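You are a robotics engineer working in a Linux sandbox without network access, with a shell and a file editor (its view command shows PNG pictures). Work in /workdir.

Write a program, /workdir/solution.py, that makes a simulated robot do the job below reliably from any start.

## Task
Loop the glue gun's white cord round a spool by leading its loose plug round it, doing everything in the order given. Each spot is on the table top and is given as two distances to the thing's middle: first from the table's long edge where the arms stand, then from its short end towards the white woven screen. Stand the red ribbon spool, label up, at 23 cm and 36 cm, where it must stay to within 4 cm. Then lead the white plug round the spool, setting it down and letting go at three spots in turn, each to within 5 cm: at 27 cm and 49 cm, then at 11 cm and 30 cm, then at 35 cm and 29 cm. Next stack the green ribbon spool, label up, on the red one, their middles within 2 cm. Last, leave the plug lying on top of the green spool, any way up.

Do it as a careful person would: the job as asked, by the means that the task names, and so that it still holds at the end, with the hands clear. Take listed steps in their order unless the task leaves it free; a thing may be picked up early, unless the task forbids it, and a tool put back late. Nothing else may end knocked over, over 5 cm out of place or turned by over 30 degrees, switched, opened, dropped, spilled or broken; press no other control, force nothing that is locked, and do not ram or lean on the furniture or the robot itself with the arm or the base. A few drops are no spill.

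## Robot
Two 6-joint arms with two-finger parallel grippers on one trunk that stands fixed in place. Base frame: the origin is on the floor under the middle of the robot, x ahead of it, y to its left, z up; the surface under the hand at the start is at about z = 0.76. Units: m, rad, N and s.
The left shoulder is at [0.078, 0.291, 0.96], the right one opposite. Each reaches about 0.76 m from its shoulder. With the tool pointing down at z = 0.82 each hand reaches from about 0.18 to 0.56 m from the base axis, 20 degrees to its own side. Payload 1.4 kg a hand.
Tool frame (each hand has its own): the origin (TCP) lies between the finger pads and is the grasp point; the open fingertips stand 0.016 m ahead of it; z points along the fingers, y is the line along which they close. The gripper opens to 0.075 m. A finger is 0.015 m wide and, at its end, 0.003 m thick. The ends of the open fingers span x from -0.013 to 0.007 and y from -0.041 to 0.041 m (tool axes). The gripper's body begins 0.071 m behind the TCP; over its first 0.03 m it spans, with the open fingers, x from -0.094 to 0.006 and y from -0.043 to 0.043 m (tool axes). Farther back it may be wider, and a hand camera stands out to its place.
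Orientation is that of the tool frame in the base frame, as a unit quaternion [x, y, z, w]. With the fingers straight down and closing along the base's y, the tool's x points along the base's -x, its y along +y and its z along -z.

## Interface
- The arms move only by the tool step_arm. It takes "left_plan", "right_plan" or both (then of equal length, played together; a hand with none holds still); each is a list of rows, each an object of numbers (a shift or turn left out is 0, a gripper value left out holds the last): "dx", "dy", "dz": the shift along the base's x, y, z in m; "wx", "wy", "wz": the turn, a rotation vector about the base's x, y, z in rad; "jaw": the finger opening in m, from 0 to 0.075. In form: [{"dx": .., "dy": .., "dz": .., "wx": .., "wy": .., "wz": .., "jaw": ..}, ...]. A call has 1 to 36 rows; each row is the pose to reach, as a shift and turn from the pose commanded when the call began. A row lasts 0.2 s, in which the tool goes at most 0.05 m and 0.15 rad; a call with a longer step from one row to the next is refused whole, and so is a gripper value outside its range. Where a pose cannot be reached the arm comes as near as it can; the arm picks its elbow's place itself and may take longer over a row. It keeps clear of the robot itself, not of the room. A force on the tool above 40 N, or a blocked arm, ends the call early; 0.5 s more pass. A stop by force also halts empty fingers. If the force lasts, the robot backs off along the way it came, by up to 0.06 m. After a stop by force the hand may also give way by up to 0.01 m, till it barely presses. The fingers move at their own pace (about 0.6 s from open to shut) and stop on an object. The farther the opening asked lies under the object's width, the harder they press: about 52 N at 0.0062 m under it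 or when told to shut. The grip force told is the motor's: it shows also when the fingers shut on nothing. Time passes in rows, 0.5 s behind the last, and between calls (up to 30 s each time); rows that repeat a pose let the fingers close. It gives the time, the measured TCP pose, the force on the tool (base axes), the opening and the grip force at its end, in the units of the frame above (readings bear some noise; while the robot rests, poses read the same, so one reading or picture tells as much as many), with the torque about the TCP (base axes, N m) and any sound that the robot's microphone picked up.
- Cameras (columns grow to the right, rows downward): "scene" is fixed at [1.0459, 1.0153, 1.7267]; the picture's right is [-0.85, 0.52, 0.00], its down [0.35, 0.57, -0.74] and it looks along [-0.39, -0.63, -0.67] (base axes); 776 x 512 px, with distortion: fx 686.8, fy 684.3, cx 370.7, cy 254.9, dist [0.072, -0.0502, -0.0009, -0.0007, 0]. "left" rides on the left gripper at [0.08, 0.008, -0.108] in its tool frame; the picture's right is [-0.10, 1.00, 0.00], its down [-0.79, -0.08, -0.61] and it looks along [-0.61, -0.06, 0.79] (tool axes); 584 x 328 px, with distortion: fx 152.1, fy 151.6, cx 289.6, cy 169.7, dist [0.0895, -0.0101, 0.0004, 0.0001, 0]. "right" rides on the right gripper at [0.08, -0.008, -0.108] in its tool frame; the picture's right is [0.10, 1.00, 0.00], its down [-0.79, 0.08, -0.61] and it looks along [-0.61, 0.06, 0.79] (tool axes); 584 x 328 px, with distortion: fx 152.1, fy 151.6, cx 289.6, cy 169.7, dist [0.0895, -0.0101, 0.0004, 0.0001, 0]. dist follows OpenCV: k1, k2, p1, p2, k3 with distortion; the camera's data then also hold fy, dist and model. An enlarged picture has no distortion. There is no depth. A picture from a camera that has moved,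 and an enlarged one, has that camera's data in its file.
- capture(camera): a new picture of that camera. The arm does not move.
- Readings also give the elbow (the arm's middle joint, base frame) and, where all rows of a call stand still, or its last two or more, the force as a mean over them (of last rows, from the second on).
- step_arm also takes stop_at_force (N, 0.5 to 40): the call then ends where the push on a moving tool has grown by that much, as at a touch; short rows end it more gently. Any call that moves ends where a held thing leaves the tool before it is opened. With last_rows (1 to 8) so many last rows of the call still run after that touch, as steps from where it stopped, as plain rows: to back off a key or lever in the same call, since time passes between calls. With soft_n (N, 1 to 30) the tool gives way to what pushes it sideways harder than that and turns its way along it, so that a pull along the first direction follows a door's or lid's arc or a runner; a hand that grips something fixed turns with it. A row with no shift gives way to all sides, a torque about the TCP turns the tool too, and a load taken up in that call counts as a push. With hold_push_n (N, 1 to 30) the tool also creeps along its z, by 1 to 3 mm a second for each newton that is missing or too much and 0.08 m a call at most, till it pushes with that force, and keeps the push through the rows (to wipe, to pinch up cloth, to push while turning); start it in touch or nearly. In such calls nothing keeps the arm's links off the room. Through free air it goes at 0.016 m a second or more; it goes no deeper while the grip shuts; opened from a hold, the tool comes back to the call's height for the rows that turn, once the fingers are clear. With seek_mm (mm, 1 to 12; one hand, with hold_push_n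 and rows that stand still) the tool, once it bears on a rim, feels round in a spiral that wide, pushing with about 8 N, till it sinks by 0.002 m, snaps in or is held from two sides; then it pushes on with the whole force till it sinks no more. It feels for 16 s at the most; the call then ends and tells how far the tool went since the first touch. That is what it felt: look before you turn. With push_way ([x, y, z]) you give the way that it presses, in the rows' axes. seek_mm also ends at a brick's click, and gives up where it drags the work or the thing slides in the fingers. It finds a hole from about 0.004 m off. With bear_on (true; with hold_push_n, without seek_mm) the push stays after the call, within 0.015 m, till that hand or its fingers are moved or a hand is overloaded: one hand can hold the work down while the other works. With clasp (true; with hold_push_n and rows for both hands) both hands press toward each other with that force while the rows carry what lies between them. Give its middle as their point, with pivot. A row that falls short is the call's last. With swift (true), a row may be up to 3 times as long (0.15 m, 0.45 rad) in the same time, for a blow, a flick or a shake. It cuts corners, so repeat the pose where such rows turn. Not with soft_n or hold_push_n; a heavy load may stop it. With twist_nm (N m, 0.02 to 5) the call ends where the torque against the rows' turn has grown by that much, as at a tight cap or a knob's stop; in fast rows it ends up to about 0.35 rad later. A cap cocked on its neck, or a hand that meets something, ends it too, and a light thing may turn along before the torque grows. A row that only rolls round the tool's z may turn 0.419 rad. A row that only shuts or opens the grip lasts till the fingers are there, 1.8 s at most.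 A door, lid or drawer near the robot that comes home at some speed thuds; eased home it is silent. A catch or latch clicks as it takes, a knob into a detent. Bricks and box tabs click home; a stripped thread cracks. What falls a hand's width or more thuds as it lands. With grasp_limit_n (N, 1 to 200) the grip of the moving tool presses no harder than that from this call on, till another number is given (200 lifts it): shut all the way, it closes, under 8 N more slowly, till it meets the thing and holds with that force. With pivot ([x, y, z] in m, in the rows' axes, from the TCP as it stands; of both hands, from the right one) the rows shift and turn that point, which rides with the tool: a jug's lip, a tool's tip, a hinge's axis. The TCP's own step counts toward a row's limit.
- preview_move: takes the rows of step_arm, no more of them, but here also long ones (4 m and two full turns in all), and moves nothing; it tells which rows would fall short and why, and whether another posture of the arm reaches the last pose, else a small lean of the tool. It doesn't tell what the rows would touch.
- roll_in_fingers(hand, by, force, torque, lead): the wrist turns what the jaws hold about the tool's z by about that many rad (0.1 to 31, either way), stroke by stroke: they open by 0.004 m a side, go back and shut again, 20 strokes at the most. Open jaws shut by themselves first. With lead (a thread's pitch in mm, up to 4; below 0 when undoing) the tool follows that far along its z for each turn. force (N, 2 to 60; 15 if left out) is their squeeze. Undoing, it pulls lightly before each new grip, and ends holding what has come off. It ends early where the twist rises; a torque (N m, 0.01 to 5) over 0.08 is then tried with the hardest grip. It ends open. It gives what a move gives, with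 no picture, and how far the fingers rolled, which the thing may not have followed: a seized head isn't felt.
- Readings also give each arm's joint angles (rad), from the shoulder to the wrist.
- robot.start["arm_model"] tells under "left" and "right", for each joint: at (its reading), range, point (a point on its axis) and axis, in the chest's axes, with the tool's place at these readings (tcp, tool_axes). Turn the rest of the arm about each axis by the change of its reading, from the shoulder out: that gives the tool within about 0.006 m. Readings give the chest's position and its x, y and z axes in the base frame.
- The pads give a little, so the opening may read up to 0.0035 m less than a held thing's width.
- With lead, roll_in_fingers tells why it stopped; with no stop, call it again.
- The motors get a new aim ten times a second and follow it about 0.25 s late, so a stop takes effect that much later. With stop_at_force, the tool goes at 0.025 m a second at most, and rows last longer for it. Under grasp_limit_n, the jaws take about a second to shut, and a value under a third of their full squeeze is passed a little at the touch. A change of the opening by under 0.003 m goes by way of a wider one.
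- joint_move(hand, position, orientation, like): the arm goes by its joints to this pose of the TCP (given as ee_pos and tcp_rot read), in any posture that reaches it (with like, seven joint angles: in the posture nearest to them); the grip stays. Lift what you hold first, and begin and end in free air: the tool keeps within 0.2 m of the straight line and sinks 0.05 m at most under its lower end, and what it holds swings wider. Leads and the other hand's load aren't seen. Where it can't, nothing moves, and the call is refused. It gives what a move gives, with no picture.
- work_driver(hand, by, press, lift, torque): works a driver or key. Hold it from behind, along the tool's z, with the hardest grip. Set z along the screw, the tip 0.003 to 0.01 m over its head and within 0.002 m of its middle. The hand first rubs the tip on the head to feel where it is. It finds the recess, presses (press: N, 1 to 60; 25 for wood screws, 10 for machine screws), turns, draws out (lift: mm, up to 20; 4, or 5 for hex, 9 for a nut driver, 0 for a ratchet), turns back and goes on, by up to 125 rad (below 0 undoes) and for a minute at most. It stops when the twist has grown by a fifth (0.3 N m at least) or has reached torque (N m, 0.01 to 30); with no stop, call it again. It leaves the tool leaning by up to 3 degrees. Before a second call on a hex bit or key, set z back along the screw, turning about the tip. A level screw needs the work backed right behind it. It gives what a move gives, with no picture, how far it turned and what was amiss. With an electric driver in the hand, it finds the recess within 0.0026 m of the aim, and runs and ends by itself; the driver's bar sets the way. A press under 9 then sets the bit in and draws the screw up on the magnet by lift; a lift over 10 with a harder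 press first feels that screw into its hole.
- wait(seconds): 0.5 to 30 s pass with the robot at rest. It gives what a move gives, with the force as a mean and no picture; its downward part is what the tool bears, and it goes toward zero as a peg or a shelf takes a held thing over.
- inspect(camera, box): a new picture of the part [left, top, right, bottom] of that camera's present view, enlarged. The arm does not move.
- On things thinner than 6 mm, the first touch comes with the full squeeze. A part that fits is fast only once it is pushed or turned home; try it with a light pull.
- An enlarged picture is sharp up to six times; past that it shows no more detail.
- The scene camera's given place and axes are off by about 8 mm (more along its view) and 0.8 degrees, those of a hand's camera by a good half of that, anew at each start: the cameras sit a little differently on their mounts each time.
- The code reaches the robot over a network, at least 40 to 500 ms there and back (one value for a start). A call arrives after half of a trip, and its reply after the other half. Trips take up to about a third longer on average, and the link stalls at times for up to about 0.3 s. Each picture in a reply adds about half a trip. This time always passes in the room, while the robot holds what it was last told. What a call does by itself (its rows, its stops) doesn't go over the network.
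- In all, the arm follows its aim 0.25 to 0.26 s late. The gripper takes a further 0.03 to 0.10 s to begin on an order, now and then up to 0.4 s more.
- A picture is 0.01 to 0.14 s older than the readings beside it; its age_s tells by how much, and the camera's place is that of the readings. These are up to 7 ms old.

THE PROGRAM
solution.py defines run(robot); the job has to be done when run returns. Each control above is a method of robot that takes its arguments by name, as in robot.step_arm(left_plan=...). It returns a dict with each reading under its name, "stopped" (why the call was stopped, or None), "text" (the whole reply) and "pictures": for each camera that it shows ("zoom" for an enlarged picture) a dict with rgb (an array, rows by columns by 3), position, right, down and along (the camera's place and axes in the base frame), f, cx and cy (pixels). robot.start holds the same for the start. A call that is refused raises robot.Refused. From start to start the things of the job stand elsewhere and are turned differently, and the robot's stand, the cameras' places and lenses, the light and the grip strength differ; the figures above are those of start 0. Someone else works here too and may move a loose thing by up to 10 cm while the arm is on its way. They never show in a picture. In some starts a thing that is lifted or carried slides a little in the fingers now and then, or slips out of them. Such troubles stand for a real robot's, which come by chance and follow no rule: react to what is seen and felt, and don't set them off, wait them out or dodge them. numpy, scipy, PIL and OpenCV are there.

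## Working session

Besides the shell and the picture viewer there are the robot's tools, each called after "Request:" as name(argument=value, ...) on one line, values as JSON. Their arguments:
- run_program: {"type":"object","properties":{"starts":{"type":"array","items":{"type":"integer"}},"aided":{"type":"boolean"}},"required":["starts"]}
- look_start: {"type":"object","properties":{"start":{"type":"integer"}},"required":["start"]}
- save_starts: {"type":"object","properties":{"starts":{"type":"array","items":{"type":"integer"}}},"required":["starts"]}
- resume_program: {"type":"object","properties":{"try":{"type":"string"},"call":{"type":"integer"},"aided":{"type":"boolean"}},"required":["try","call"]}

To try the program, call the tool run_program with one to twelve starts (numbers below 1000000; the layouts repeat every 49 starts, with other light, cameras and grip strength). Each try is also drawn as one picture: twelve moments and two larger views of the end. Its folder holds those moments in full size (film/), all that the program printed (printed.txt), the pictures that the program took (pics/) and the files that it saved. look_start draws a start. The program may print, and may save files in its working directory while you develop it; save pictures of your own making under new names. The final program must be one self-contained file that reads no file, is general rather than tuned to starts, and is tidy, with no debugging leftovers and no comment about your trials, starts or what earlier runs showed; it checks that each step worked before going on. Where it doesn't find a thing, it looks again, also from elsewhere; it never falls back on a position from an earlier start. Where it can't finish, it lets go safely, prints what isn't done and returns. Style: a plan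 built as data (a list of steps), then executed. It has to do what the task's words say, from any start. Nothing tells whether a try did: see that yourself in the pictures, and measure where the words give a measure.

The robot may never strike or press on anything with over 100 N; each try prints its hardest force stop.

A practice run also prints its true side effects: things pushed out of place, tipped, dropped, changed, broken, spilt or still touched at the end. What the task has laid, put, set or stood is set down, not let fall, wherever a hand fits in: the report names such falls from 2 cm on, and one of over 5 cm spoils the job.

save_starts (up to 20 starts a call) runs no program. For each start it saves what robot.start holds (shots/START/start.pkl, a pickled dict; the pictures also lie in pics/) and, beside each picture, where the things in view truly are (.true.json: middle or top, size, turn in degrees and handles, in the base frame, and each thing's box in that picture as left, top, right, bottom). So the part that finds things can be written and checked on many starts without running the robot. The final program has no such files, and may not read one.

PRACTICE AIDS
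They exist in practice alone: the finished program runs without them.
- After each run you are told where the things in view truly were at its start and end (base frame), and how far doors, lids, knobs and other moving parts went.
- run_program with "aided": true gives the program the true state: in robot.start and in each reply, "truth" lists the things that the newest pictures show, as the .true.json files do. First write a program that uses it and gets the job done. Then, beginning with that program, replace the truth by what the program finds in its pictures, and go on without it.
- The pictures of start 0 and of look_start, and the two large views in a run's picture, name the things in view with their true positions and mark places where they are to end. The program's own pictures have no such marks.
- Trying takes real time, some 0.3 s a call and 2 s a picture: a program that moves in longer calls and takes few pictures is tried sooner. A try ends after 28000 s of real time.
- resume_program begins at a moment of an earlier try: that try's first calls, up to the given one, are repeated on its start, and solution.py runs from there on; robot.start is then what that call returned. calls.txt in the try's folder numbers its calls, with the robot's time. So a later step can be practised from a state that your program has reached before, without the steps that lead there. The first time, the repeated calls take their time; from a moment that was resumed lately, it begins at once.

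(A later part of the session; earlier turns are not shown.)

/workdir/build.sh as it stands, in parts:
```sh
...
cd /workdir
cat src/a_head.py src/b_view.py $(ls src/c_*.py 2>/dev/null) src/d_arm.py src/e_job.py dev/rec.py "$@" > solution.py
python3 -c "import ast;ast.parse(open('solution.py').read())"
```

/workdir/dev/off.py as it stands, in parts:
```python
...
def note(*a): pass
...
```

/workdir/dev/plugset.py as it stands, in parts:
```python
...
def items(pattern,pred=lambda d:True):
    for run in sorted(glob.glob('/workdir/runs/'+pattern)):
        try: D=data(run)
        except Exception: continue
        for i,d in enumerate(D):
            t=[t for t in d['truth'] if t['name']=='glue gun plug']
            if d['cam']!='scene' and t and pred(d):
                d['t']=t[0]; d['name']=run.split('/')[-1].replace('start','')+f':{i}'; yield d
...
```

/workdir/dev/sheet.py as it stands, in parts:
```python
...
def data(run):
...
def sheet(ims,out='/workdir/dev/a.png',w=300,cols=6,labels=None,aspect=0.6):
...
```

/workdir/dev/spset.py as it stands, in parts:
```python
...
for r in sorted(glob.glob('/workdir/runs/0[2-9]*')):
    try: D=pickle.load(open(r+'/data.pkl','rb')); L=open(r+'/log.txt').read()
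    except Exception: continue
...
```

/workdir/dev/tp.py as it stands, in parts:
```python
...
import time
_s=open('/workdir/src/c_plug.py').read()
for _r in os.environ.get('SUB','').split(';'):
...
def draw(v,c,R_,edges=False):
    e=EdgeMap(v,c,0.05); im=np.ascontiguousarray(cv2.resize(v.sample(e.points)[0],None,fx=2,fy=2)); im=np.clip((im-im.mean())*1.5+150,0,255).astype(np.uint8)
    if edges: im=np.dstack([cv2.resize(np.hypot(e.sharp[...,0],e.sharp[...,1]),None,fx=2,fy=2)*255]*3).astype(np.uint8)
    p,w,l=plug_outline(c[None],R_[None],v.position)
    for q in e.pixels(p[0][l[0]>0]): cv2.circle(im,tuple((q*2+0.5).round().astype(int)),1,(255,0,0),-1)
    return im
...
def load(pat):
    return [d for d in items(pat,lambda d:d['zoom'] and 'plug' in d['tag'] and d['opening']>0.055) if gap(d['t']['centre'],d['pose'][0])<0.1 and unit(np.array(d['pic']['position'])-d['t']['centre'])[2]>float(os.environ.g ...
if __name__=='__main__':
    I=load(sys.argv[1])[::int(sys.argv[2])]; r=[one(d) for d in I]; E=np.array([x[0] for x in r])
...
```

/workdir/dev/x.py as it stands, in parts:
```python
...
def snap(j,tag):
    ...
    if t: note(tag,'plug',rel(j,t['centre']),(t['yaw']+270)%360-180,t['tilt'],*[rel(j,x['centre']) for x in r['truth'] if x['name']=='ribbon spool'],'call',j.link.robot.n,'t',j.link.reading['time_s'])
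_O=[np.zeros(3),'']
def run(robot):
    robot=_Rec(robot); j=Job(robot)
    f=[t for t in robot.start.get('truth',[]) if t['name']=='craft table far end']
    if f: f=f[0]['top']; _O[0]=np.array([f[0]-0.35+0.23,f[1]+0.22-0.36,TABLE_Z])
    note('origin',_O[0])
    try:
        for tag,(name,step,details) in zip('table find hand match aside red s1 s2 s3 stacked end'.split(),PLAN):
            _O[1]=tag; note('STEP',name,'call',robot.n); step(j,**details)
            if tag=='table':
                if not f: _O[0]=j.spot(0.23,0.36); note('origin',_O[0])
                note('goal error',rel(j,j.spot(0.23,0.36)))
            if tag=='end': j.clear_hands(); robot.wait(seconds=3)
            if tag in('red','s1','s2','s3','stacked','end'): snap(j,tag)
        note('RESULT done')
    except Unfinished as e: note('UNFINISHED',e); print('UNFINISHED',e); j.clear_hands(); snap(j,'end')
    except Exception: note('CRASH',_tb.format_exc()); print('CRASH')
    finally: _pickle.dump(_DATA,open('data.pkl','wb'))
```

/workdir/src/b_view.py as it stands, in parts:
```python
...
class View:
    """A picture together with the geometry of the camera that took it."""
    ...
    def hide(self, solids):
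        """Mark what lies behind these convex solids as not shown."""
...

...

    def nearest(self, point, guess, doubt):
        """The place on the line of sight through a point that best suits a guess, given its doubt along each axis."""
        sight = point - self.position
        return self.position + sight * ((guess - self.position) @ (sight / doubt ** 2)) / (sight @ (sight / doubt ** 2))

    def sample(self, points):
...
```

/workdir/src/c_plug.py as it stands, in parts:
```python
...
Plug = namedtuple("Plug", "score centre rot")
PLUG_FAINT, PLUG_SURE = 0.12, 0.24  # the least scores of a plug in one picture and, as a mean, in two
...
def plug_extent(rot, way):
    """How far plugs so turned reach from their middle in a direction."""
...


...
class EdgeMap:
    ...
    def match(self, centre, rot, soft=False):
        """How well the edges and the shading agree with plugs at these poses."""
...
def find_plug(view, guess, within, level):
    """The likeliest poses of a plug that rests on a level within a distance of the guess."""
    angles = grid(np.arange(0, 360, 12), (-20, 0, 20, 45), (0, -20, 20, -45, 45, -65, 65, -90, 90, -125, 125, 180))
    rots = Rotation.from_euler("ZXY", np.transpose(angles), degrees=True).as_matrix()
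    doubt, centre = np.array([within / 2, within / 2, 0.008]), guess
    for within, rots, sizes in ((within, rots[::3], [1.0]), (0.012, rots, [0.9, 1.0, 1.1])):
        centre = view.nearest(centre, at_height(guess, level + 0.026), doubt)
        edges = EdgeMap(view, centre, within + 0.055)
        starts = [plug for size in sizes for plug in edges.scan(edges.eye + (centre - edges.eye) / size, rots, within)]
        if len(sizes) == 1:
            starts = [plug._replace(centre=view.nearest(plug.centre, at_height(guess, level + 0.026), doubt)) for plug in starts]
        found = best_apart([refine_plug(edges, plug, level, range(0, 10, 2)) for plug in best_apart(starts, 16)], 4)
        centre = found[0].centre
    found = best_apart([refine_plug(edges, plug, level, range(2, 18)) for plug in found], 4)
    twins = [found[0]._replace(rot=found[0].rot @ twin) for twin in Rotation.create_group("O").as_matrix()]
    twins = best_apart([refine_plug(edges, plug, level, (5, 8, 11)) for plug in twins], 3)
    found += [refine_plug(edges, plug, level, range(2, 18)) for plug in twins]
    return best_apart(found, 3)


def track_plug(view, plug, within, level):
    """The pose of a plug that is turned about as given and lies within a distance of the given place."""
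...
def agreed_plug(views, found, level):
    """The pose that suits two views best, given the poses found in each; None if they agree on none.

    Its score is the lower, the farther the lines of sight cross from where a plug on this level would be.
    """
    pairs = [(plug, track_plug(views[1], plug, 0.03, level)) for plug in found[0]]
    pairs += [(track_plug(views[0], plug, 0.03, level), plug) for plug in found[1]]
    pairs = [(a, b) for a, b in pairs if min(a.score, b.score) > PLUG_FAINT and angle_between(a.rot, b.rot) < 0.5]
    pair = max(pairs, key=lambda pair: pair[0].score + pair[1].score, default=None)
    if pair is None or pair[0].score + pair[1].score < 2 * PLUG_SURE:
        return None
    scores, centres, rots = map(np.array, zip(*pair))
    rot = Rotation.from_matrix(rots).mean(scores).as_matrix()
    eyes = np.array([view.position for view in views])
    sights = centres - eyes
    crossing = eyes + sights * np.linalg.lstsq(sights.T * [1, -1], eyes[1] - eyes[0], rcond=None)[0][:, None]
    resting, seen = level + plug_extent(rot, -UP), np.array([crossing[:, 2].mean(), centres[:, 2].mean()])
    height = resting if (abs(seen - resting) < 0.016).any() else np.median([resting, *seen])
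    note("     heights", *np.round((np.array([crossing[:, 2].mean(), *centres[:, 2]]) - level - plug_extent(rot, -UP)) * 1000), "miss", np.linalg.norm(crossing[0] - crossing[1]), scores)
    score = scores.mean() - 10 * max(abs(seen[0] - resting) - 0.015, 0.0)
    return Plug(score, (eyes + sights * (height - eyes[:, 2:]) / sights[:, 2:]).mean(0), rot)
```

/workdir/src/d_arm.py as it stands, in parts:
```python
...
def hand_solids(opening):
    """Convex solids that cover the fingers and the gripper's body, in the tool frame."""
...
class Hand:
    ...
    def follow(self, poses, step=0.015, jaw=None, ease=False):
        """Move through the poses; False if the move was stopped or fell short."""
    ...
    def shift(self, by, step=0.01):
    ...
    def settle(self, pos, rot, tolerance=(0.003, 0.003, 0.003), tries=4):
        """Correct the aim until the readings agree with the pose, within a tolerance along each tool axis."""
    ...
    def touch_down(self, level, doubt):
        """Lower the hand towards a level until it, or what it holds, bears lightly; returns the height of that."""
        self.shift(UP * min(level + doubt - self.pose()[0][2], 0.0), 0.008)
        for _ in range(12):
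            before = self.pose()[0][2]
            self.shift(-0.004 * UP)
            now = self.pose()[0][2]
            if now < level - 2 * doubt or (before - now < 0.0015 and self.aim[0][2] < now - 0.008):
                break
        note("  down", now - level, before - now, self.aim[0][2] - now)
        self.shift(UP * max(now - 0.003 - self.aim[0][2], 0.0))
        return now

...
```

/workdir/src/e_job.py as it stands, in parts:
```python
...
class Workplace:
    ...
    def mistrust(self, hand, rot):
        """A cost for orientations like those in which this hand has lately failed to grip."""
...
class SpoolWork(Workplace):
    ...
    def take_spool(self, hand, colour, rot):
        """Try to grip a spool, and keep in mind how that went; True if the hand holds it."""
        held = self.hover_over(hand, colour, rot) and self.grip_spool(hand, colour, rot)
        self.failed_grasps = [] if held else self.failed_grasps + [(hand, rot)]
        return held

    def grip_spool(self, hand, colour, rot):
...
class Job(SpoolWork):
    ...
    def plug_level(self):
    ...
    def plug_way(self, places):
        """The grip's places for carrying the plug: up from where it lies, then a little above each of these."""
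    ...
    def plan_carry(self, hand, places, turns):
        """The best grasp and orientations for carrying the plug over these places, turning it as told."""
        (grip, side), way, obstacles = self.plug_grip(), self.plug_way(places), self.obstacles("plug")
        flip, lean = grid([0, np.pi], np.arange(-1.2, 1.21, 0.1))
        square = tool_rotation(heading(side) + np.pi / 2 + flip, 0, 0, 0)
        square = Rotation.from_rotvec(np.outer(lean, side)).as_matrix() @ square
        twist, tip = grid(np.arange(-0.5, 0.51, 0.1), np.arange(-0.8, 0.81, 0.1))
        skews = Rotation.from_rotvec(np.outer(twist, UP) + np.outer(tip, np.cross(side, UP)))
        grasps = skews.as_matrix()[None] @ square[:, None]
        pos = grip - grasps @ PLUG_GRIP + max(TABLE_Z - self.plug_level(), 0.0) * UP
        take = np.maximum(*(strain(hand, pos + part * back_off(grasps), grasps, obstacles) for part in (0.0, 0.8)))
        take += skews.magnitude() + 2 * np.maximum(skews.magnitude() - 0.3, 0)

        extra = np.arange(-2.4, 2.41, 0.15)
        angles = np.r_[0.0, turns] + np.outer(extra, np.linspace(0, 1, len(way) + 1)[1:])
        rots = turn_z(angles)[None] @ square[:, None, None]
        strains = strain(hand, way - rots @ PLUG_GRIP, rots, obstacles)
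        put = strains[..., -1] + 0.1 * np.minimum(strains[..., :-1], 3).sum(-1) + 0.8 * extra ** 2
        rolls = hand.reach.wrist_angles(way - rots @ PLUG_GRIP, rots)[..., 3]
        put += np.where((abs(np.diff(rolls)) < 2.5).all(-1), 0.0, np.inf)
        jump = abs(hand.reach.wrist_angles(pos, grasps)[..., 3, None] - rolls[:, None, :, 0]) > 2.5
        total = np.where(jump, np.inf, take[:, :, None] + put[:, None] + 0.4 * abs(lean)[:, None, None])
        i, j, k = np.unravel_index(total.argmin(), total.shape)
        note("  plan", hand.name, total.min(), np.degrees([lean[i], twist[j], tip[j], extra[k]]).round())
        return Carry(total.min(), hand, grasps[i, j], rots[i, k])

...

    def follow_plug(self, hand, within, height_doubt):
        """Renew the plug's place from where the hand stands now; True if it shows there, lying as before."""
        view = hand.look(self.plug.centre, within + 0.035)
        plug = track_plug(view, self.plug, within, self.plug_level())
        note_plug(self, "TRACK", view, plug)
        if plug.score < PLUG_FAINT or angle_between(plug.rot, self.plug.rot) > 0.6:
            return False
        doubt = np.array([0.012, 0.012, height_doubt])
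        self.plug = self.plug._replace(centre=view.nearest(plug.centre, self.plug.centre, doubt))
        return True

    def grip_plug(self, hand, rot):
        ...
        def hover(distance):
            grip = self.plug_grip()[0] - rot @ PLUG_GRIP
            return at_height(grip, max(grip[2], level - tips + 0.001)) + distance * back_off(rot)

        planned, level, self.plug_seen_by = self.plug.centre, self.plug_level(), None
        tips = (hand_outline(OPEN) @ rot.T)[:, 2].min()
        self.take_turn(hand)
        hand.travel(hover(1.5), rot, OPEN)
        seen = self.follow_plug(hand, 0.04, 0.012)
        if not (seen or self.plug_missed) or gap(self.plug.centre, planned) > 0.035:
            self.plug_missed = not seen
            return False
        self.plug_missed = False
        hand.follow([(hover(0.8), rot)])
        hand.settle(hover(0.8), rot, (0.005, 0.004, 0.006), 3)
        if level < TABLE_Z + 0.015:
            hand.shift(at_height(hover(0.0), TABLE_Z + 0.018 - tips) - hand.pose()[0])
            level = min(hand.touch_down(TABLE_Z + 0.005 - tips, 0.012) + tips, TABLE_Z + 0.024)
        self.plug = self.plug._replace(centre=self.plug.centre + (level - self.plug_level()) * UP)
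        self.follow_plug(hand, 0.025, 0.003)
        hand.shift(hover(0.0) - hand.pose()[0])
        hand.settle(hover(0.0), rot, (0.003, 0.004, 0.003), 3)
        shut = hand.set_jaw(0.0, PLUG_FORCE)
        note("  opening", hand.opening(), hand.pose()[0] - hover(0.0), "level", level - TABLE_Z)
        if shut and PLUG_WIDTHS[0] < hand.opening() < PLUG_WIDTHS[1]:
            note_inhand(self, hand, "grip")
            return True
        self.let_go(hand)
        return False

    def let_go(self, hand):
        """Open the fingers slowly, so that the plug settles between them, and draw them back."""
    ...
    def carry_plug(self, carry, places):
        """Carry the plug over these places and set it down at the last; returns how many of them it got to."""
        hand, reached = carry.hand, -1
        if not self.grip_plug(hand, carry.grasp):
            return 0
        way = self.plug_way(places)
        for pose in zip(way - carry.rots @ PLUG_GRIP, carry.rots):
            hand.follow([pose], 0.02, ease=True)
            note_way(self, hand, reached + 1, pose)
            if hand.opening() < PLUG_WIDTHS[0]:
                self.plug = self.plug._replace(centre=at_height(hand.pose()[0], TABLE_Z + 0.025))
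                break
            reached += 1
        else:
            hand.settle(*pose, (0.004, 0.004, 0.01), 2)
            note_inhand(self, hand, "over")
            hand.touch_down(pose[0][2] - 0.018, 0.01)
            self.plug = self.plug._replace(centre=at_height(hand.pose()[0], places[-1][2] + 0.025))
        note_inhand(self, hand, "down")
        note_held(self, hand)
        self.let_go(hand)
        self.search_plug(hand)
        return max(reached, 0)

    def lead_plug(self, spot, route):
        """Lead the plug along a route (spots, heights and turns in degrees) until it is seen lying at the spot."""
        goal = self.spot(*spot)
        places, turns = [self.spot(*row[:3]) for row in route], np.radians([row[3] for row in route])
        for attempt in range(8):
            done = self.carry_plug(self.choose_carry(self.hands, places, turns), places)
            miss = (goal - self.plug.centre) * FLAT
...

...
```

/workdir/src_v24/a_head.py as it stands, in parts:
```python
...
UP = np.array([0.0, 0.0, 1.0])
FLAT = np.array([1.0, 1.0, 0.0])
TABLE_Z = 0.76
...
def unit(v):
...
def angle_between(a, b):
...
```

View /workdir/dev/a.png

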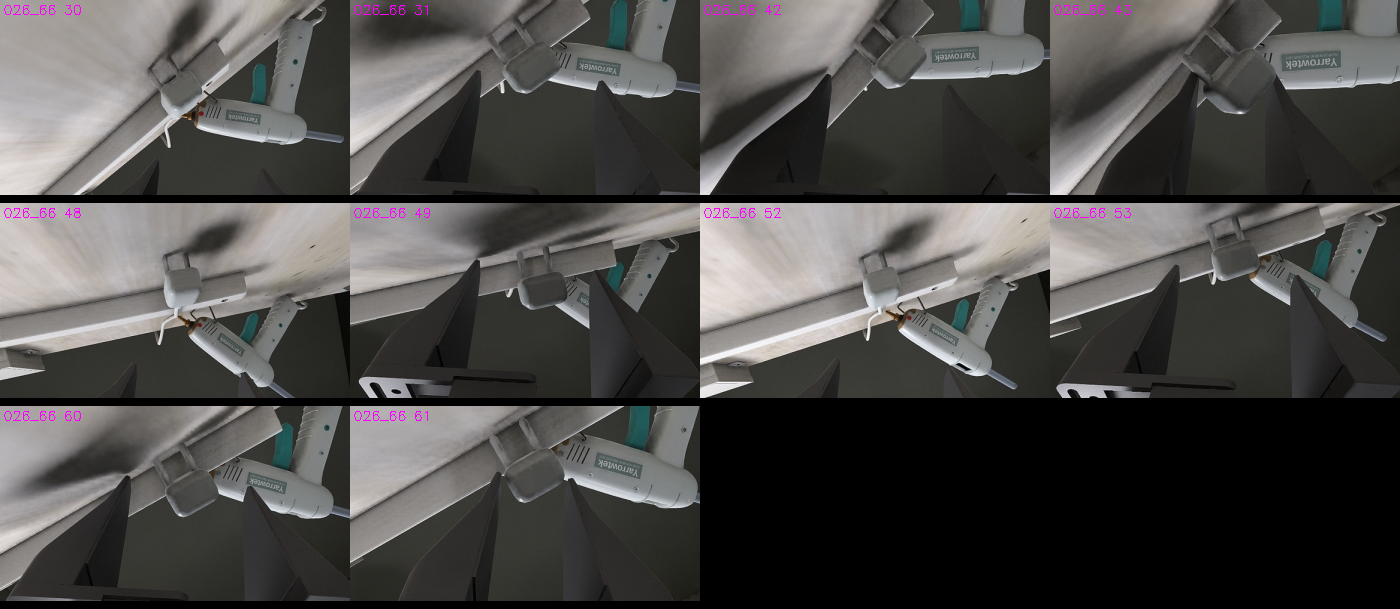

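```bash
cd /workdir/dev && cat plugset.py sheet.py && cat > ih.py <<'E'
"""in-hand fits"""
from tp import *
def fit(d):
    v=View(d['pic'],d['shift']); pos,rot=d['pose']; pos=pos-d['bias']; v.hide(pos+hand_solids(d['opening'])@rot.T)
    b=Plug(*d['belief']); p=track_plug(v,b._replace(centre=pos+rot@[-0.003,0,0.003]),0.02,b.centre[2]-plug_extent(b.rot,-UP))
    return v,p,pos,rot,b
if __name__=='__main__':
  ims=[];L=[]
  for r in sum([sorted(glob.glob('/workdir/runs/'+a.replace('_','_start'))) for a in sys.argv[1:]],[]):
    for i,d in enumerate(data(r)):
        if d['tag']!='inhand grip': continue
        v,p,pos,rot,b=fit(d); t=[t for t in d['truth'] if 'plug' in t['name']]
        o=(p.centre-pos)@rot*100
        print(r[-10:],i,d['step'],'lean %.0f'%np.degrees(np.arccos(-rot[2,2])),'score %.2f'%p.score,'tool',o.round(1),'world',((p.centre-pos)*100).round(1),'belief',((b.centre-pos)@rot*100).round(1),'ang %.0f'%np.degrees(angle_between(p.rot,b.rot)),'op %.3f'%d['opening'])
        ims.append(draw(v,p.centre,p.rot)); L.append(f'{r[-2:]}:{i} {o[0]:.1f} {o[2]:.1f} s{p.score:.2f}')
  sheet(ims,w=190,cols=10,aspect=1,labels=L)
E
python3 ih.py '026_*'
```

```text
import sys,glob; sys.path.insert(0,'/workdir/dev')
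from sheet import *
for f in ('a_head','b_view','d_arm'): exec(open(f'/workdir/src/{f}.py').read())
def items(pattern,pred=lambda d:True):
    for run in sorted(glob.glob('/workdir/runs/'+pattern)):
        try: D=data(run)
        except Exception: continue
        for i,d in enumerate(D):
            t=[t for t in d['truth'] if t['name']=='glue gun plug']
            if d['cam']!='scene' and t and pred(d):
                d['t']=t[0]; d['name']=run.split('/')[-1].replace('start','')+f':{i}'; yield d
if __name__=='__main__':
    I=[d for d in items(sys.argv[1],lambda d:d['zoom'] and 'plug' in d['tag'] and d['opening']>0.055) if gap(d['t']['centre'],d['pose'][0])<0.1]
    print(len(I)); I=I[::int(sys.argv[2])][:30]
    sheet([d['pic']['rgb'] for d in I],w=330,cols=6,labels=[f"{d['name']} t{d['t']['tilt']}" for d in I],aspect=0.57)
import sys,pickle,cv2,numpy as np
def data(run):
    D=pickle.load(open(run+'/data.pkl','rb'))
    for d in D:
        if d['pic'].get('jpg') is not None: d['pic']['rgb']=cv2.imdecode(d['pic'].pop('jpg'),1)
    return D
def sheet(ims,out='/workdir/dev/a.png',w=300,cols=6,labels=None,aspect=0.6):
    o=[]
    for i,im in enumerate(ims):
        if im.ndim==2: im=np.dstack([im]*3)
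        im=np.clip(im,0,255).astype(np.uint8)
        h=int(w*aspect); s=min(w/im.shape[1],h/im.shape[0])
        im=cv2.resize(np.ascontiguousarray(im[:,:,::-1]),(int(im.shape[1]*s),int(im.shape[0]*s)),interpolation=cv2.INTER_AREA)
        im=np.pad(im,((0,h-im.shape[0]),(0,w-im.shape[1]),(0,0)))
        cv2.putText(im,str(labels[i] if labels else i),(3,14),0,0.45,(255,0,255),1); o.append(im)
    while len(o)%cols: o.append(o[0]*0)
    cv2.imwrite(out,np.vstack([np.hstack(o[i:i+cols]) for i in range(0,len(o),cols)]))
if __name__=='__main__':
    D=data(sys.argv[1])
    idx=[i for i,d in enumerate(D) if len(sys.argv)<3 or eval(sys.argv[2])]
    w=int(sys.argv[3]) if len(sys.argv)>3 else 300
    sheet([D[i]['pic']['rgb'] for i in idx],w=w,cols=1800//w,labels=[f"{i} c{D[i]['n']} {D[i]['cam']} {D[i]['tag']}" for i in idx])
26_start49 34 s1 lean 51 score -0.22 tool [-1.1 -0.2  1.2] world [0.8 1.4 0.1] belief [-0.5 -0.1 -0. ] ang 17 op 0.029
26_start49 43 s2 lean 28 score 0.08 tool [-0.4  0.2  0. ] world [-0.1  0.4  0.2] belief [-0.5 -0.2  0.1] ang 2 op 0.029
26_start49 54 s3 lean 11 score 0.03 tool [-1.6 -0.5  1. ] world [-1.2 -0.8 -1.3] belief [-0.2  0.2 -0.1] ang 20 op 0.029
26_start49 75 end lean 46 score -0.16 tool [-0.7 -0.1 -0.1] world [0.3 0.3 0.6] belief [-0.3  0.2 -0.1] ang 10 op 0.030
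26_start59 35 s1 lean 34 score 0.23 tool [-1.5  0.3  1. ] world [ 1.7  0.7 -0. ] belief [-0.5  0.1 -0.1] ang 5 op 0.029
26_start59 43 s1 lean 5 score 0.18 tool [-1.   0.8  0.9] world [ 0.7  1.1 -0.8] belief [-0.4  1.   0.4] ang 8 op 0.046
26_start59 52 s2 lean 11 score 0.23 tool [-0.9  0.8  0.9] world [ 0.7  1.1 -0.7] belief [-0.3  0.7  0.5] ang 7 op 0.046
26_start59 63 s3 lean 6 score 0.22 tool [-1.   0.9  2. ] world [ 1.2  1.  -1.9] belief [-0.1  1.   1. ] ang 5 op 0.040
26_start59 71 s3 lean 11 score 0.28 tool [-2.   0.8  2.1] world [ 2.5  0.5 -1.7] belief [-0.4  0.6  0.6] ang 20 op 0.040
26_start59 125 end lean 17 score 0.33 tool [-1.8  0.8  2.1] world [ 2.4  0.6 -1.5] belief [-0.4  0.8  0.6] ang 21 op 0.040
26_start61 34 s1 lean 53 score -0.08 tool [-0.4 -0.2 -0.6] world [-0.  -0.2  0.7] belief [-0.3 -0.2  0.2] ang 14 op 0.030
26_start61 43 s2 lean 29 score 0.25 tool [-2.   0.2  1.9] world [ 0.6  2.6 -0.7] belief [-0.3 -0.1  0. ] ang 7 op 0.030
26_start61 54 s3 lean 12 score 0.05 tool [-0.9 -0.   1. ] world [-0.5 -0.5 -1.1] belief [-0.3 -0.1 -0. ] ang 20 op 0.030
26_start61 73 end lean 6 score 0.23 tool [-0.9 -0.3  0.8] world [-0.7 -0.6 -0.9] belief [-0.3 -0.1  0.2] ang 6 op 0.029
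26_start65 41 s1 lean 67 score -0.12 tool [-0.1 -0.5  0.5] world [0.7 0.2 0.2] belief [-0.2  0.1  0.4] ang 10 op 0.037
26_start65 50 s2 lean 40 score 0.09 tool [ 0.1 -0.  -0.5] world [-0.1 -0.4  0.3] belief [-0.3 -0.1 -0. ] ang 8 op 0.030
26_start65 61 s3 lean 34 score 0.03 tool [-0.9 -0.3  0.6] world [ 0.8  0.8 -0. ] belief [-0.3 -0.2 -0. ] ang 9 op 0.030
26_start65 83 end lean 19 score 0.05 tool [-0.5 -0.1 -0.7] world [0.2 0.3 0.9] belief [-0.7 -0.4 -0.4] ang 9 op 0.030
26_start66 43 s1 lean 69 score 0.06 tool [-0.3  0.3  1.5] world [ 1.6  0.2 -0.1] belief [0.7 0.  1.1] ang 20 op 0.038
26_start66 61 s1 lean 63 score 0.18 tool [-0.1  0.   2.8] world [ 2.5  0.6 -1.2] belief [ 1.  -0.9  0.4] ang 7 op 0.036
26_start72 33 s1 lean 57 score 0.04 tool [-3.   0.1  1.5] world [ 1.8 -2.3  1.6] belief [-0.8  0.4 -0.2] ang 13 op 0.031
26_start72 42 s2 lean 40 score 0.13 tool [-0.1 -0.1 -0.5] world [-0.3 -0.   0.4] belief [-0.  -0.1  0. ] ang 15 op 0.029
26_start72 51 s3 lean 34 score 0.22 tool [-1.  -0.2  0.5] world [ 0.9 -0.8  0.2] belief [-0.4  0.  -0.1] ang 5 op 0.029
26_start72 74 end lean 40 score 0.22 tool [-1.  -0.2  0.6] world [ 0.8 -0.9  0.1] belief [-0.3 -0.   0. ] ang 14 op 0.030
26_start72 89 end lean 18 score 0.14 tool [-1.1 -0.2  0.2] world [ 1.  -0.5  0.1] belief [-0.3 -0.1 -0.3] ang 5 op 0.029
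26_start76 33 s1 lean 55 score -0.07 tool [0.  0.3 1.3] world [ 0.6  0.8 -0.8] belief [-0.3 -0.1 -0.1] ang 18 op 0.030
26_start76 42 s2 lean 39 score 0.00 tool [-2.1 -0.1  1.4] world [1.6 1.9 0.3] belief [-0.7 -0.1  0. ] ang 5 op 0.029
26_start76 53 s3 lean 29 score 0.08 tool [-1.  -0.2  0.8] world [ 1.2  0.5 -0.2] belief [-0.3  0.1  0. ] ang 8 op 0.030
26_start76 73 end lean 24 score 0.12 tool [-2.  -0.2  2.9] world [ 2.6  1.4 -1.8] belief [-0.2  0.1  0.2] ang 6 op 0.029
26_start76 88 end lean 0 score 0.11 tool [-0.7 -0.4  0.9] world [-0.7 -0.4 -0.9] belief [-0.2 -0.  -0.1] ang 14 op 0.029
26_start82 36 s1 lean 62 score -0.12 tool [ 0.5 -0.1 -1.2] world [-0.7  1.   0.1] belief [-0.6  0.3  0.1] ang 12 op 0.035
26_start82 44 s1 lean 29 score -0.05 tool [-1.4 -0.1  1. ] world [ 1.4 -1.1 -0.2] belief [-0.5 -0.1  0.1] ang 11 op 0.030
26_start82 53 s2 lean 40 score -0.04 tool [-0.8 -0.  -0.7] world [ 0.1 -0.2  1. ] belief [-1.   0.  -0.2] ang 15 op 0.029
26_start82 62 s3 lean 46 score -0.03 tool [-0.2  0.1  0. ] world [ 0.1 -0.1  0.1] belief [-0.3 -0.1 -0. ] ang 18 op 0.030
26_start82 82 end lean 26 score 0.07 tool [-1.4 -0.3  0.9] world [ 0.  -1.7 -0.4] belief [-0.5  0.2 -0.2] ang 13 op 0.029
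26_start95 32 s1 lean 29 score 0.00 tool [ 0.3  0.  -1.1] world [-0.1 -0.3  1.1] belief [ 0.   0.4 -0.5] ang 12 op 0.029
26_start95 41 s2 lean 29 score -0.05 tool [-0.3  0.3  0. ] world [-0.3  0.2  0.1] belief [-0.1 -0.4 -0. ] ang 12 op 0.030
26_start95 52 s3 lean 12 score 0.12 tool [-0.9 -0.3  0.4] world [-0.4 -0.7 -0.5] belief [-0.5  0.  -0.1] ang 13 op 0.030
26_start95 71 end lean 6 score 0.27 tool [-0.7 -0.2  0.5] world [ 0.4  0.5 -0.5] belief [-0.4 -0.2  0.2] ang 11 op 0.030
26_start97 34 s1 lean 45 score 0.16 tool [-2.  -0.2  0.9] world [ 1.1 -1.8  0.8] belief [-1.1  0.4  0. ] ang 11 op 0.032
26_start97 43 s2 lean 23 score 0.09 tool [-2.  -0.3  2.1] world [ 2.  -1.9 -1.1] belief [-0.5  0.  -0. ] ang 7 op 0.029
26_start97 52 s3 lean 17 score 0.21 tool [-1.   0.   0.8] world [ 0.6 -1.1 -0.5] belief [-0.3  0.1  0. ] ang 7 op 0.029
26_start97 60 s3 lean 23 score 0.14 tool [-0.6  0.   0.5] world [ 0.4 -0.7 -0.2] belief [-0.2 -0.   0.1] ang 6 op 0.029
26_start97 79 end lean 22 score 0.28 tool [-1.7 -0.2  0.2] world [ 0.6 -1.5  0.4] belief [-0.7  0.4 -0.2] ang 12 op 0.030
```

View /workdir/dev/a.png

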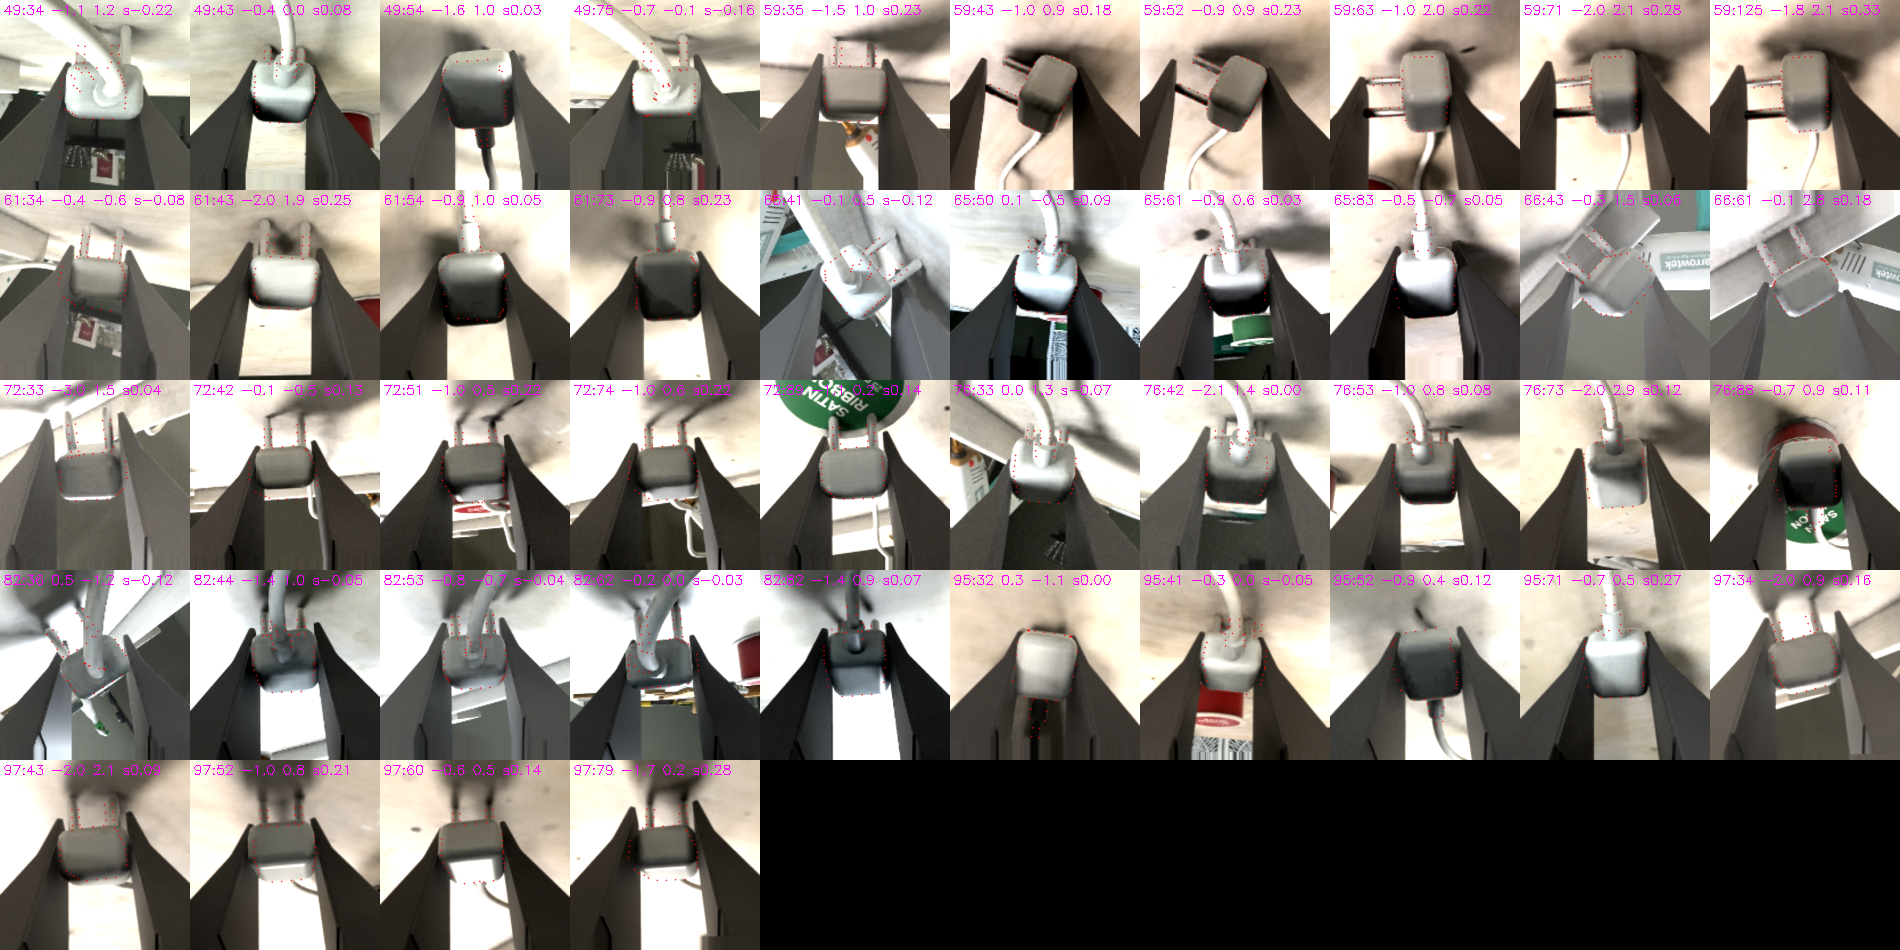

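```bash
cd /workdir/dev && cat > gr.py <<'E'
"""grip events: both TRACK rays, level"""
from tp import *
import re,pickle
def events(pat):
  for r in sorted(glob.glob('/workdir/runs/'+pat)):
    try: D=pickle.load(open(r+'/data.pkl','rb'))
    except Exception: continue
    tr=[]; prior=None
    for l in open(r+'/log.txt'):
        s=l.strip()
        if s.startswith('PLUG') and 'none' not in s: prior=int(re.search(r' i (\d+)',s)[1]); tr=[]
        if s.startswith('TRACK'): tr.append(int(re.search(r' i (\d+)',s)[1]))
        m=re.match(r'opening (\S+) .* level (\S+)',s)
        if m and len(tr)>=2:
            ev=dict(run=r[-11:].replace('start',''),op=float(m[1]),level=float(m[2])+TABLE_Z,i=tr[-1],prior=Plug(*D[prior]['fit'][0]),rot=D[tr[-1]]['pose'][1])
            ev['eyes']=[np.array(D[i]['pic']['position'])+D[i]['shift'] for i in tr[-2:]]; ev['fits']=[Plug(*D[i]['fit'][0]) for i in tr[-2:]]
            t=[t for t in D[tr[-1]]['truth'] if 'plug' in t['name']]; ev['t']=t[0] if t else None
            yield ev; tr=[]
if __name__=='__main__':
  rows=[]
  for e in events('02[456]*'):
    if e['level']>TABLE_Z+0.03 or min(f.score for f in e['fits'])<0.12: continue
    (e1,e2),(f1,f2)=e['eyes'],e['fits']; s1,s2=unit(f1.centre-e1),unit(f2.centre-e2)
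    h=e['level']+plug_extent(e['prior'].rot,-UP)
    d_size=np.linalg.norm(f2.centre-e2); d_h=(h-e2[2])/s2[2]
    a=np.linalg.lstsq(np.array([s1,-s2]).T,e2-e1,rcond=None)[0]; d_tri=a[1]
    d_s1=(f1.centre-e2)@s2; p=e['prior'].centre; d_p=((p-e2)*FLAT)@s2/((s2*FLAT)@s2)
    rows.append([np.degrees(np.arcsin(-s2[2])),np.degrees(np.arccos(s1@s2)),f2.score,*(1000*np.array([d_size,d_h-d_size,d_tri-d_size,d_s1-d_size,d_p-d_size]))])
    if rows[-1][0]<20: print(e['run'],e['i'],e['op'],np.round(rows[-1],2),'dz',round((f2.centre[2]-h)*1000))
  R=np.array(rows)
  for lo,hi in ((-10,15),(15,30),(30,45),(45,90)):
    k=(R[:,0]>=lo)&(R[:,0]<hi); print(lo,hi,k.sum(),'angle',np.median(R[k,1]).round(),'h,tri,size1,prior minus size2: med',np.median(R[k,4:],0).round(1),'mad',(1.48*np.median(abs(R[k,4:]-np.median(R[k,4:],0)),0)).round(1))
E
python3 gr.py
```

```text
/024_4 31 0.0304 [ -1.45  26.59   0.37 141.56 158.27  -5.35   2.33  -2.9 ] dz -4
/024_4 61 0.0296 [ 17.19  19.9    0.44 129.19 -10.09   3.71   4.94   5.17] dz -3
024_43 35 0.0295 [   4.05   17.19    0.36  113.59 -129.87    7.63   23.46    8.02] dz -9
025_51 45 0.0293 [ 13.37  24.27   0.23 132.39  -1.47  -1.72   3.56   1.01] dz 0
025_63 36 0.0328 [ -4.57  19.4    0.43 114.68  -2.19   2.17   3.04   9.72] dz 0
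025_63 42 0.0294 [ 15.19  21.56   0.29 118.7  -14.55   0.21   0.45  -1.26] dz -4
025_63 48 0.0294 [ 15.31  20.95   0.31 142.75 -38.38 -10.37 -20.91 -19.51] dz -10
025_63 53 0.0297 [  7.36  23.02   0.44 117.26  -6.98   0.36   2.63   3.93] dz -1
025_63 72 0.0297 [ 8.5700e+00  2.3560e+01  4.8000e-01  1.2096e+02 -1.5260e+01 -3.0000e-02
  3.4900e+00  2.9500e+00] dz -2
025_66 35 0.0547 [-1.1400e+00  1.6240e+01  1.7000e-01  1.4472e+02  6.2372e+02 -2.0080e+01
 -9.0500e+00 -7.3400e+00] dz -12
025_66 56 0.0211 [ 14.82  23.85   0.24 152.08 -20.29 -14.2   -0.47 -10.16] dz -5
025_72 33 0.0 [ 4.1700e+00  1.6550e+01  1.4000e-01  1.3832e+02 -2.2844e+02  2.2100e+00
  1.8190e+01 -5.0900e+00] dz -17
025_72 37 0.0361 [ -2.59  24.02   0.25 145.67  -0.9   -5.58  -0.47 -12.4 ] dz 0
025_72 43 0.0294 [ 15.57  23.76   0.34 149.71 -36.83 -16.73  -7.08 -15.49] dz -10
025_72 49 0.0294 [ 12.74  25.49   0.4  139.6   -4.39  -5.85   3.04  -7.17] dz -1
025_72 66 0.0297 [  6.51  27.61   0.43 161.38 -31.06 -31.19 -24.14 -32.34] dz -4
025_74 40 0.0353 [ -1.76  20.31   0.17 137.54 -68.23  -2.14   2.37   0.24] dz 2
025_74 54 0.0456 [ 19.47  23.66   0.4  129.59  -4.45  -6.33  -0.41  -4.92] dz -1
025_74 69 0.0336 [ 18.87  24.56   0.44 130.21  -2.62  -6.92  -2.15  -5.57] dz -1
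025_74 85 0.037 [ 13.14  25.74   0.43 134.12  -7.43  -8.63  -1.15  -9.3 ] dz -2
025_76 38 0.0295 [  7.6   24.15   0.27 129.6   10.08  -5.81  11.02  -2.05] dz 1
025_76 46 0.0295 [ 13.18  24.46   0.21 145.87  -3.65 -11.65  -1.05  -9.7 ] dz -1
025_79 31 0.0298 [ -1.14  23.27   0.22 133.56 200.92  -1.82  -1.67  -5.09] dz -4
025_82 47 0.0297 [ 16.51  20.3    0.35 120.93  -9.79  10.94   6.04   8.67] dz -3
025_82 53 0.0297 [  8.11  22.67   0.35 127.66   6.76  -2.04   5.78   5.46] dz 1
025_84 36 0.0338 [ -6.84  20.12   0.22 128.77 -18.43  -0.61  -5.15   7.86] dz 2
025_84 44 0.0296 [  6.25  23.43   0.4  132.24   9.13  -3.59   2.59   7.68] dz 1
025_84 50 0.0294 [ 13.21  19.94   0.43 136.61  -1.54   6.    18.88   1.87] dz 0
025_84 69 0.0294 [  1.93  21.86   0.49 135.65 -96.66   0.34   2.89   4.66] dz -3
025_90 54 0.0357 [ 19.82  23.69   0.23 167.64 -25.19 -33.6  -23.87 -30.41] dz -9
026_49 42 0.0294 [ 19.48  22.02   0.25 118.78  -1.47   1.31  12.67   6.34] dz 0
026_59 34 0.0295 [ 12.21  26.15   0.21 140.42 -22.17 -22.84  -4.7  -21.4 ] dz -5
026_61 33 0.0296 [   3.35   19.01    0.21  129.89 -159.97   -3.55    2.11   -0.75] dz -9
026_65 60 0.0296 [ 14.18  22.49   0.29 144.29 -18.57 -12.8   13.07 -12.91] dz -5
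026_66 31 0.0 [ 1.0300e+00  1.6480e+01  1.8000e-01  1.4734e+02 -8.1756e+02 -2.0120e+01
 -1.5540e+01 -1.1650e+01] dz -15
026_66 49 0.0 [-5.8000e-01  2.6770e+01  3.1000e-01  1.6109e+02  3.3938e+02 -2.1880e+01
 -1.3320e+01 -2.4960e+01] dz -3
026_66 60 0.0358 [ -2.99  20.92   0.18 152.23  22.75 -21.78 -12.86 -17.47] dz -1
026_72 32 0.0309 [ -2.33  23.14   0.38 143.38  -4.16  -3.91  11.68  -9.66] dz 0
026_72 41 0.0295 [ 6.9200e+00  2.6360e+01  2.8000e-01  1.3129e+02  4.0000e-02 -1.9100e+00
  4.5300e+00 -3.3500e+00] dz 0
026_72 50 0.0294 [ 12.29  26.13   0.39 140.66  -2.5   -5.74   3.32  -6.27] dz -1
026_72 73 0.0298 [  7.23  27.05   0.5  140.87 -15.43  -7.77  -1.86  -9.02] dz -2
026_76 41 0.0295 [  7.84  23.93   0.29 129.9   -1.22  -2.13  12.76  -2.26] dz 0
026_76 52 0.0298 [ 19.21  23.85   0.4  148.9  -11.69 -11.91  -3.61 -11.92] dz -4
026_82 52 0.0294 [ 10.9   19.09   0.22 118.69  -6.05   8.84  10.2   11.19] dz -1
026_95 40 0.0296 [ 18.35  24.05   0.22 134.12   0.2   -4.17   5.89  -6.26] dz 0
026_97 33 0.0316 [  7.19  21.16   0.38 122.36  -1.81   2.85   6.45   2.32] dz 0
-10 15 35 angle 23.0 h,tri,size1,prior minus size2: med [-4.2 -3.6  2.6 -3.4] mad [19.7  5.8  5.7  9.3]
15 30 30 angle 21.0 h,tri,size1,prior minus size2: med [-9.5 -1.6  1.1 -1. ] mad [8.5 9.7 6.2 7.2]
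30 45 18 angle 17.0 h,tri,size1,prior minus size2: med [-8.  -1.   1.9 -3.2] mad [ 5.6 14.   6.   8.5]
45 90 16 angle 15.0 h,tri,size1,prior minus size2: med [-3.8  0.8  5.1 -0.7] mad [ 2.8 13.4  9.8 14. ]
```

```bash
cd /workdir && cp -r src src_v26 && python3 - <<'E'
import re
def sub(f,a,b):
    s=open(f).read(); assert s.count(a)==1,(f,a,s.count(a)); open(f,'w').write(s.replace(a,b))
sub('src/b_view.py','''    def nearest(self, point, guess, doubt):
        """The place on the line of sight through a point that best suits a guess, given its doubt along each axis."""
        sight = point - self.position
        return self.position + sight * ((guess - self.position) @ (sight / doubt ** 2)) / (sight @ (sight / doubt ** 2))
''','''    def nearest(self, point, guess, doubt, depth_doubt=np.inf):
        """The place on the line of sight through a point that best suits a guess (doubt by axis) and the point's depth."""
        sight = point - self.position
        weights, own = sight / doubt ** 2, sight @ sight / depth_doubt ** 2
        return self.position + sight * ((guess - self.position) @ weights + own) / (sight @ weights + own)
''')
sub('src/c_plug.py','(-20, 0, 20, 45), (0,','(-50, -20, 0, 20, 45), (0,')
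sub('src/c_plug.py','''    return Plug(score, (eyes + sights * (height - eyes[:, 2:]) / sights[:, 2:]).mean(0), rot)
''','''    centre = (eyes + sights * (height - eyes[:, 2:]) / sights[:, 2:]).mean(0)
    return Plug(score, centre, rot) if score > PLUG_FAINT else None
''')
sub('src/d_arm.py','''        for _ in range(12):
            before = self.pose()[0][2]
            self.shift(-0.004 * UP)
            now = self.pose()[0][2]
            if now < level - 2 * doubt or (before - now < 0.0015 and self.aim[0][2] < now - 0.008):
                break
        note("  down", now - level, before - now, self.aim[0][2] - now)
        self.shift(UP * max(now - 0.003 - self.aim[0][2], 0.0))
''','''        lag = np.clip(self.pose()[0][2] - self.aim[0][2], 0.0, 0.012)
        seq = [self.pose()[0][2] - level, self.pose()[0][2] - self.aim[0][2]]  # DEV
        for _ in range(14):
            before = self.pose()[0][2]
            self.shift(-0.004 * UP)
            now = self.pose()[0][2]
            seq += [before - now]  # DEV
            if now < level - 2 * doubt or (before - now < 0.0015 and self.aim[0][2] < now - lag - 0.008):
                break
        note("  down", now - level, before - now, self.aim[0][2] - now, np.round(np.array(seq) * 1000, 1))
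        self.shift(UP * max(now - lag - 0.003 - self.aim[0][2], 0.0))
''')
f='src/e_job.py'
sub(f,'''    def follow_plug(self, hand, within, height_doubt):''','''    def follow_plug(self, hand, within, doubt):''')
sub(f,'''        doubt = np.array([0.012, 0.012, height_doubt])
        self.plug = self.plug._replace(centre=view.nearest(plug.centre, self.plug.centre, doubt))
''','''        self.plug = self.plug._replace(centre=view.nearest(plug.centre, self.plug.centre, np.array(doubt), 0.007))
''')
sub(f,'self.follow_plug(hand, 0.04, 0.012)','self.follow_plug(hand, 0.04, (0.011, 0.011, 0.013))')
sub(f,'''(level - self.plug_level()) * UP)
        self.follow_plug(hand, 0.025, 0.003)''','''(level - 0.002 - self.plug_level()) * UP)
        self.follow_plug(hand, 0.025, (0.008, 0.008, 0.004))''')
sub(f,'''        take += skews.magnitude() + 2 * np.maximum(skews.magnitude() - 0.3, 0)
''','''        take += skews.magnitude() + 2 * np.maximum(skews.magnitude() - 0.3, 0) + self.mistrust(hand, grasps)
''')
sub(f,'''        self.let_go(hand)
        return False

    def let_go''','''        self.failed_grasps.append((hand, rot))
        self.let_go(hand)
        return False

    def let_go''')
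sub(f,'''        way = self.plug_way(places)
        for pose in zip(''','''        way = self.plug_way(places)
        hand.follow([(hand.aim[0] + 0.025 * UP, hand.aim[1])], 0.01, ease=True)
        for pose in zip(''')
sub(f,'''            hand.settle(*pose, (0.004, 0.004, 0.01), 2)
''','''            self.failed_grasps = []
            hand.settle(*pose, (0.004, 0.004, 0.01), 2)
''')
sub(f,'''        for attempt in range(8):
            done = self.carry_plug''','''        for attempt in range(12):
            done = self.carry_plug''')
sub('dev/x.py',"""            if tag in('red','s1','s2','s3','stacked','end'): snap(j,tag)
""","""            if tag in('red','s1','s2','s3','stacked','end'): snap(j,tag)
            if tag==_LAST: break
""")
sub('dev/x.py',"_O=[np.zeros(3),'']","_O=[np.zeros(3),'']; _LAST='end'")
E
echo "_LAST='s1'" > dev/s1.py; ./build.sh dev/x.py dev/s1.py; echo ok
```

```text
ok
```

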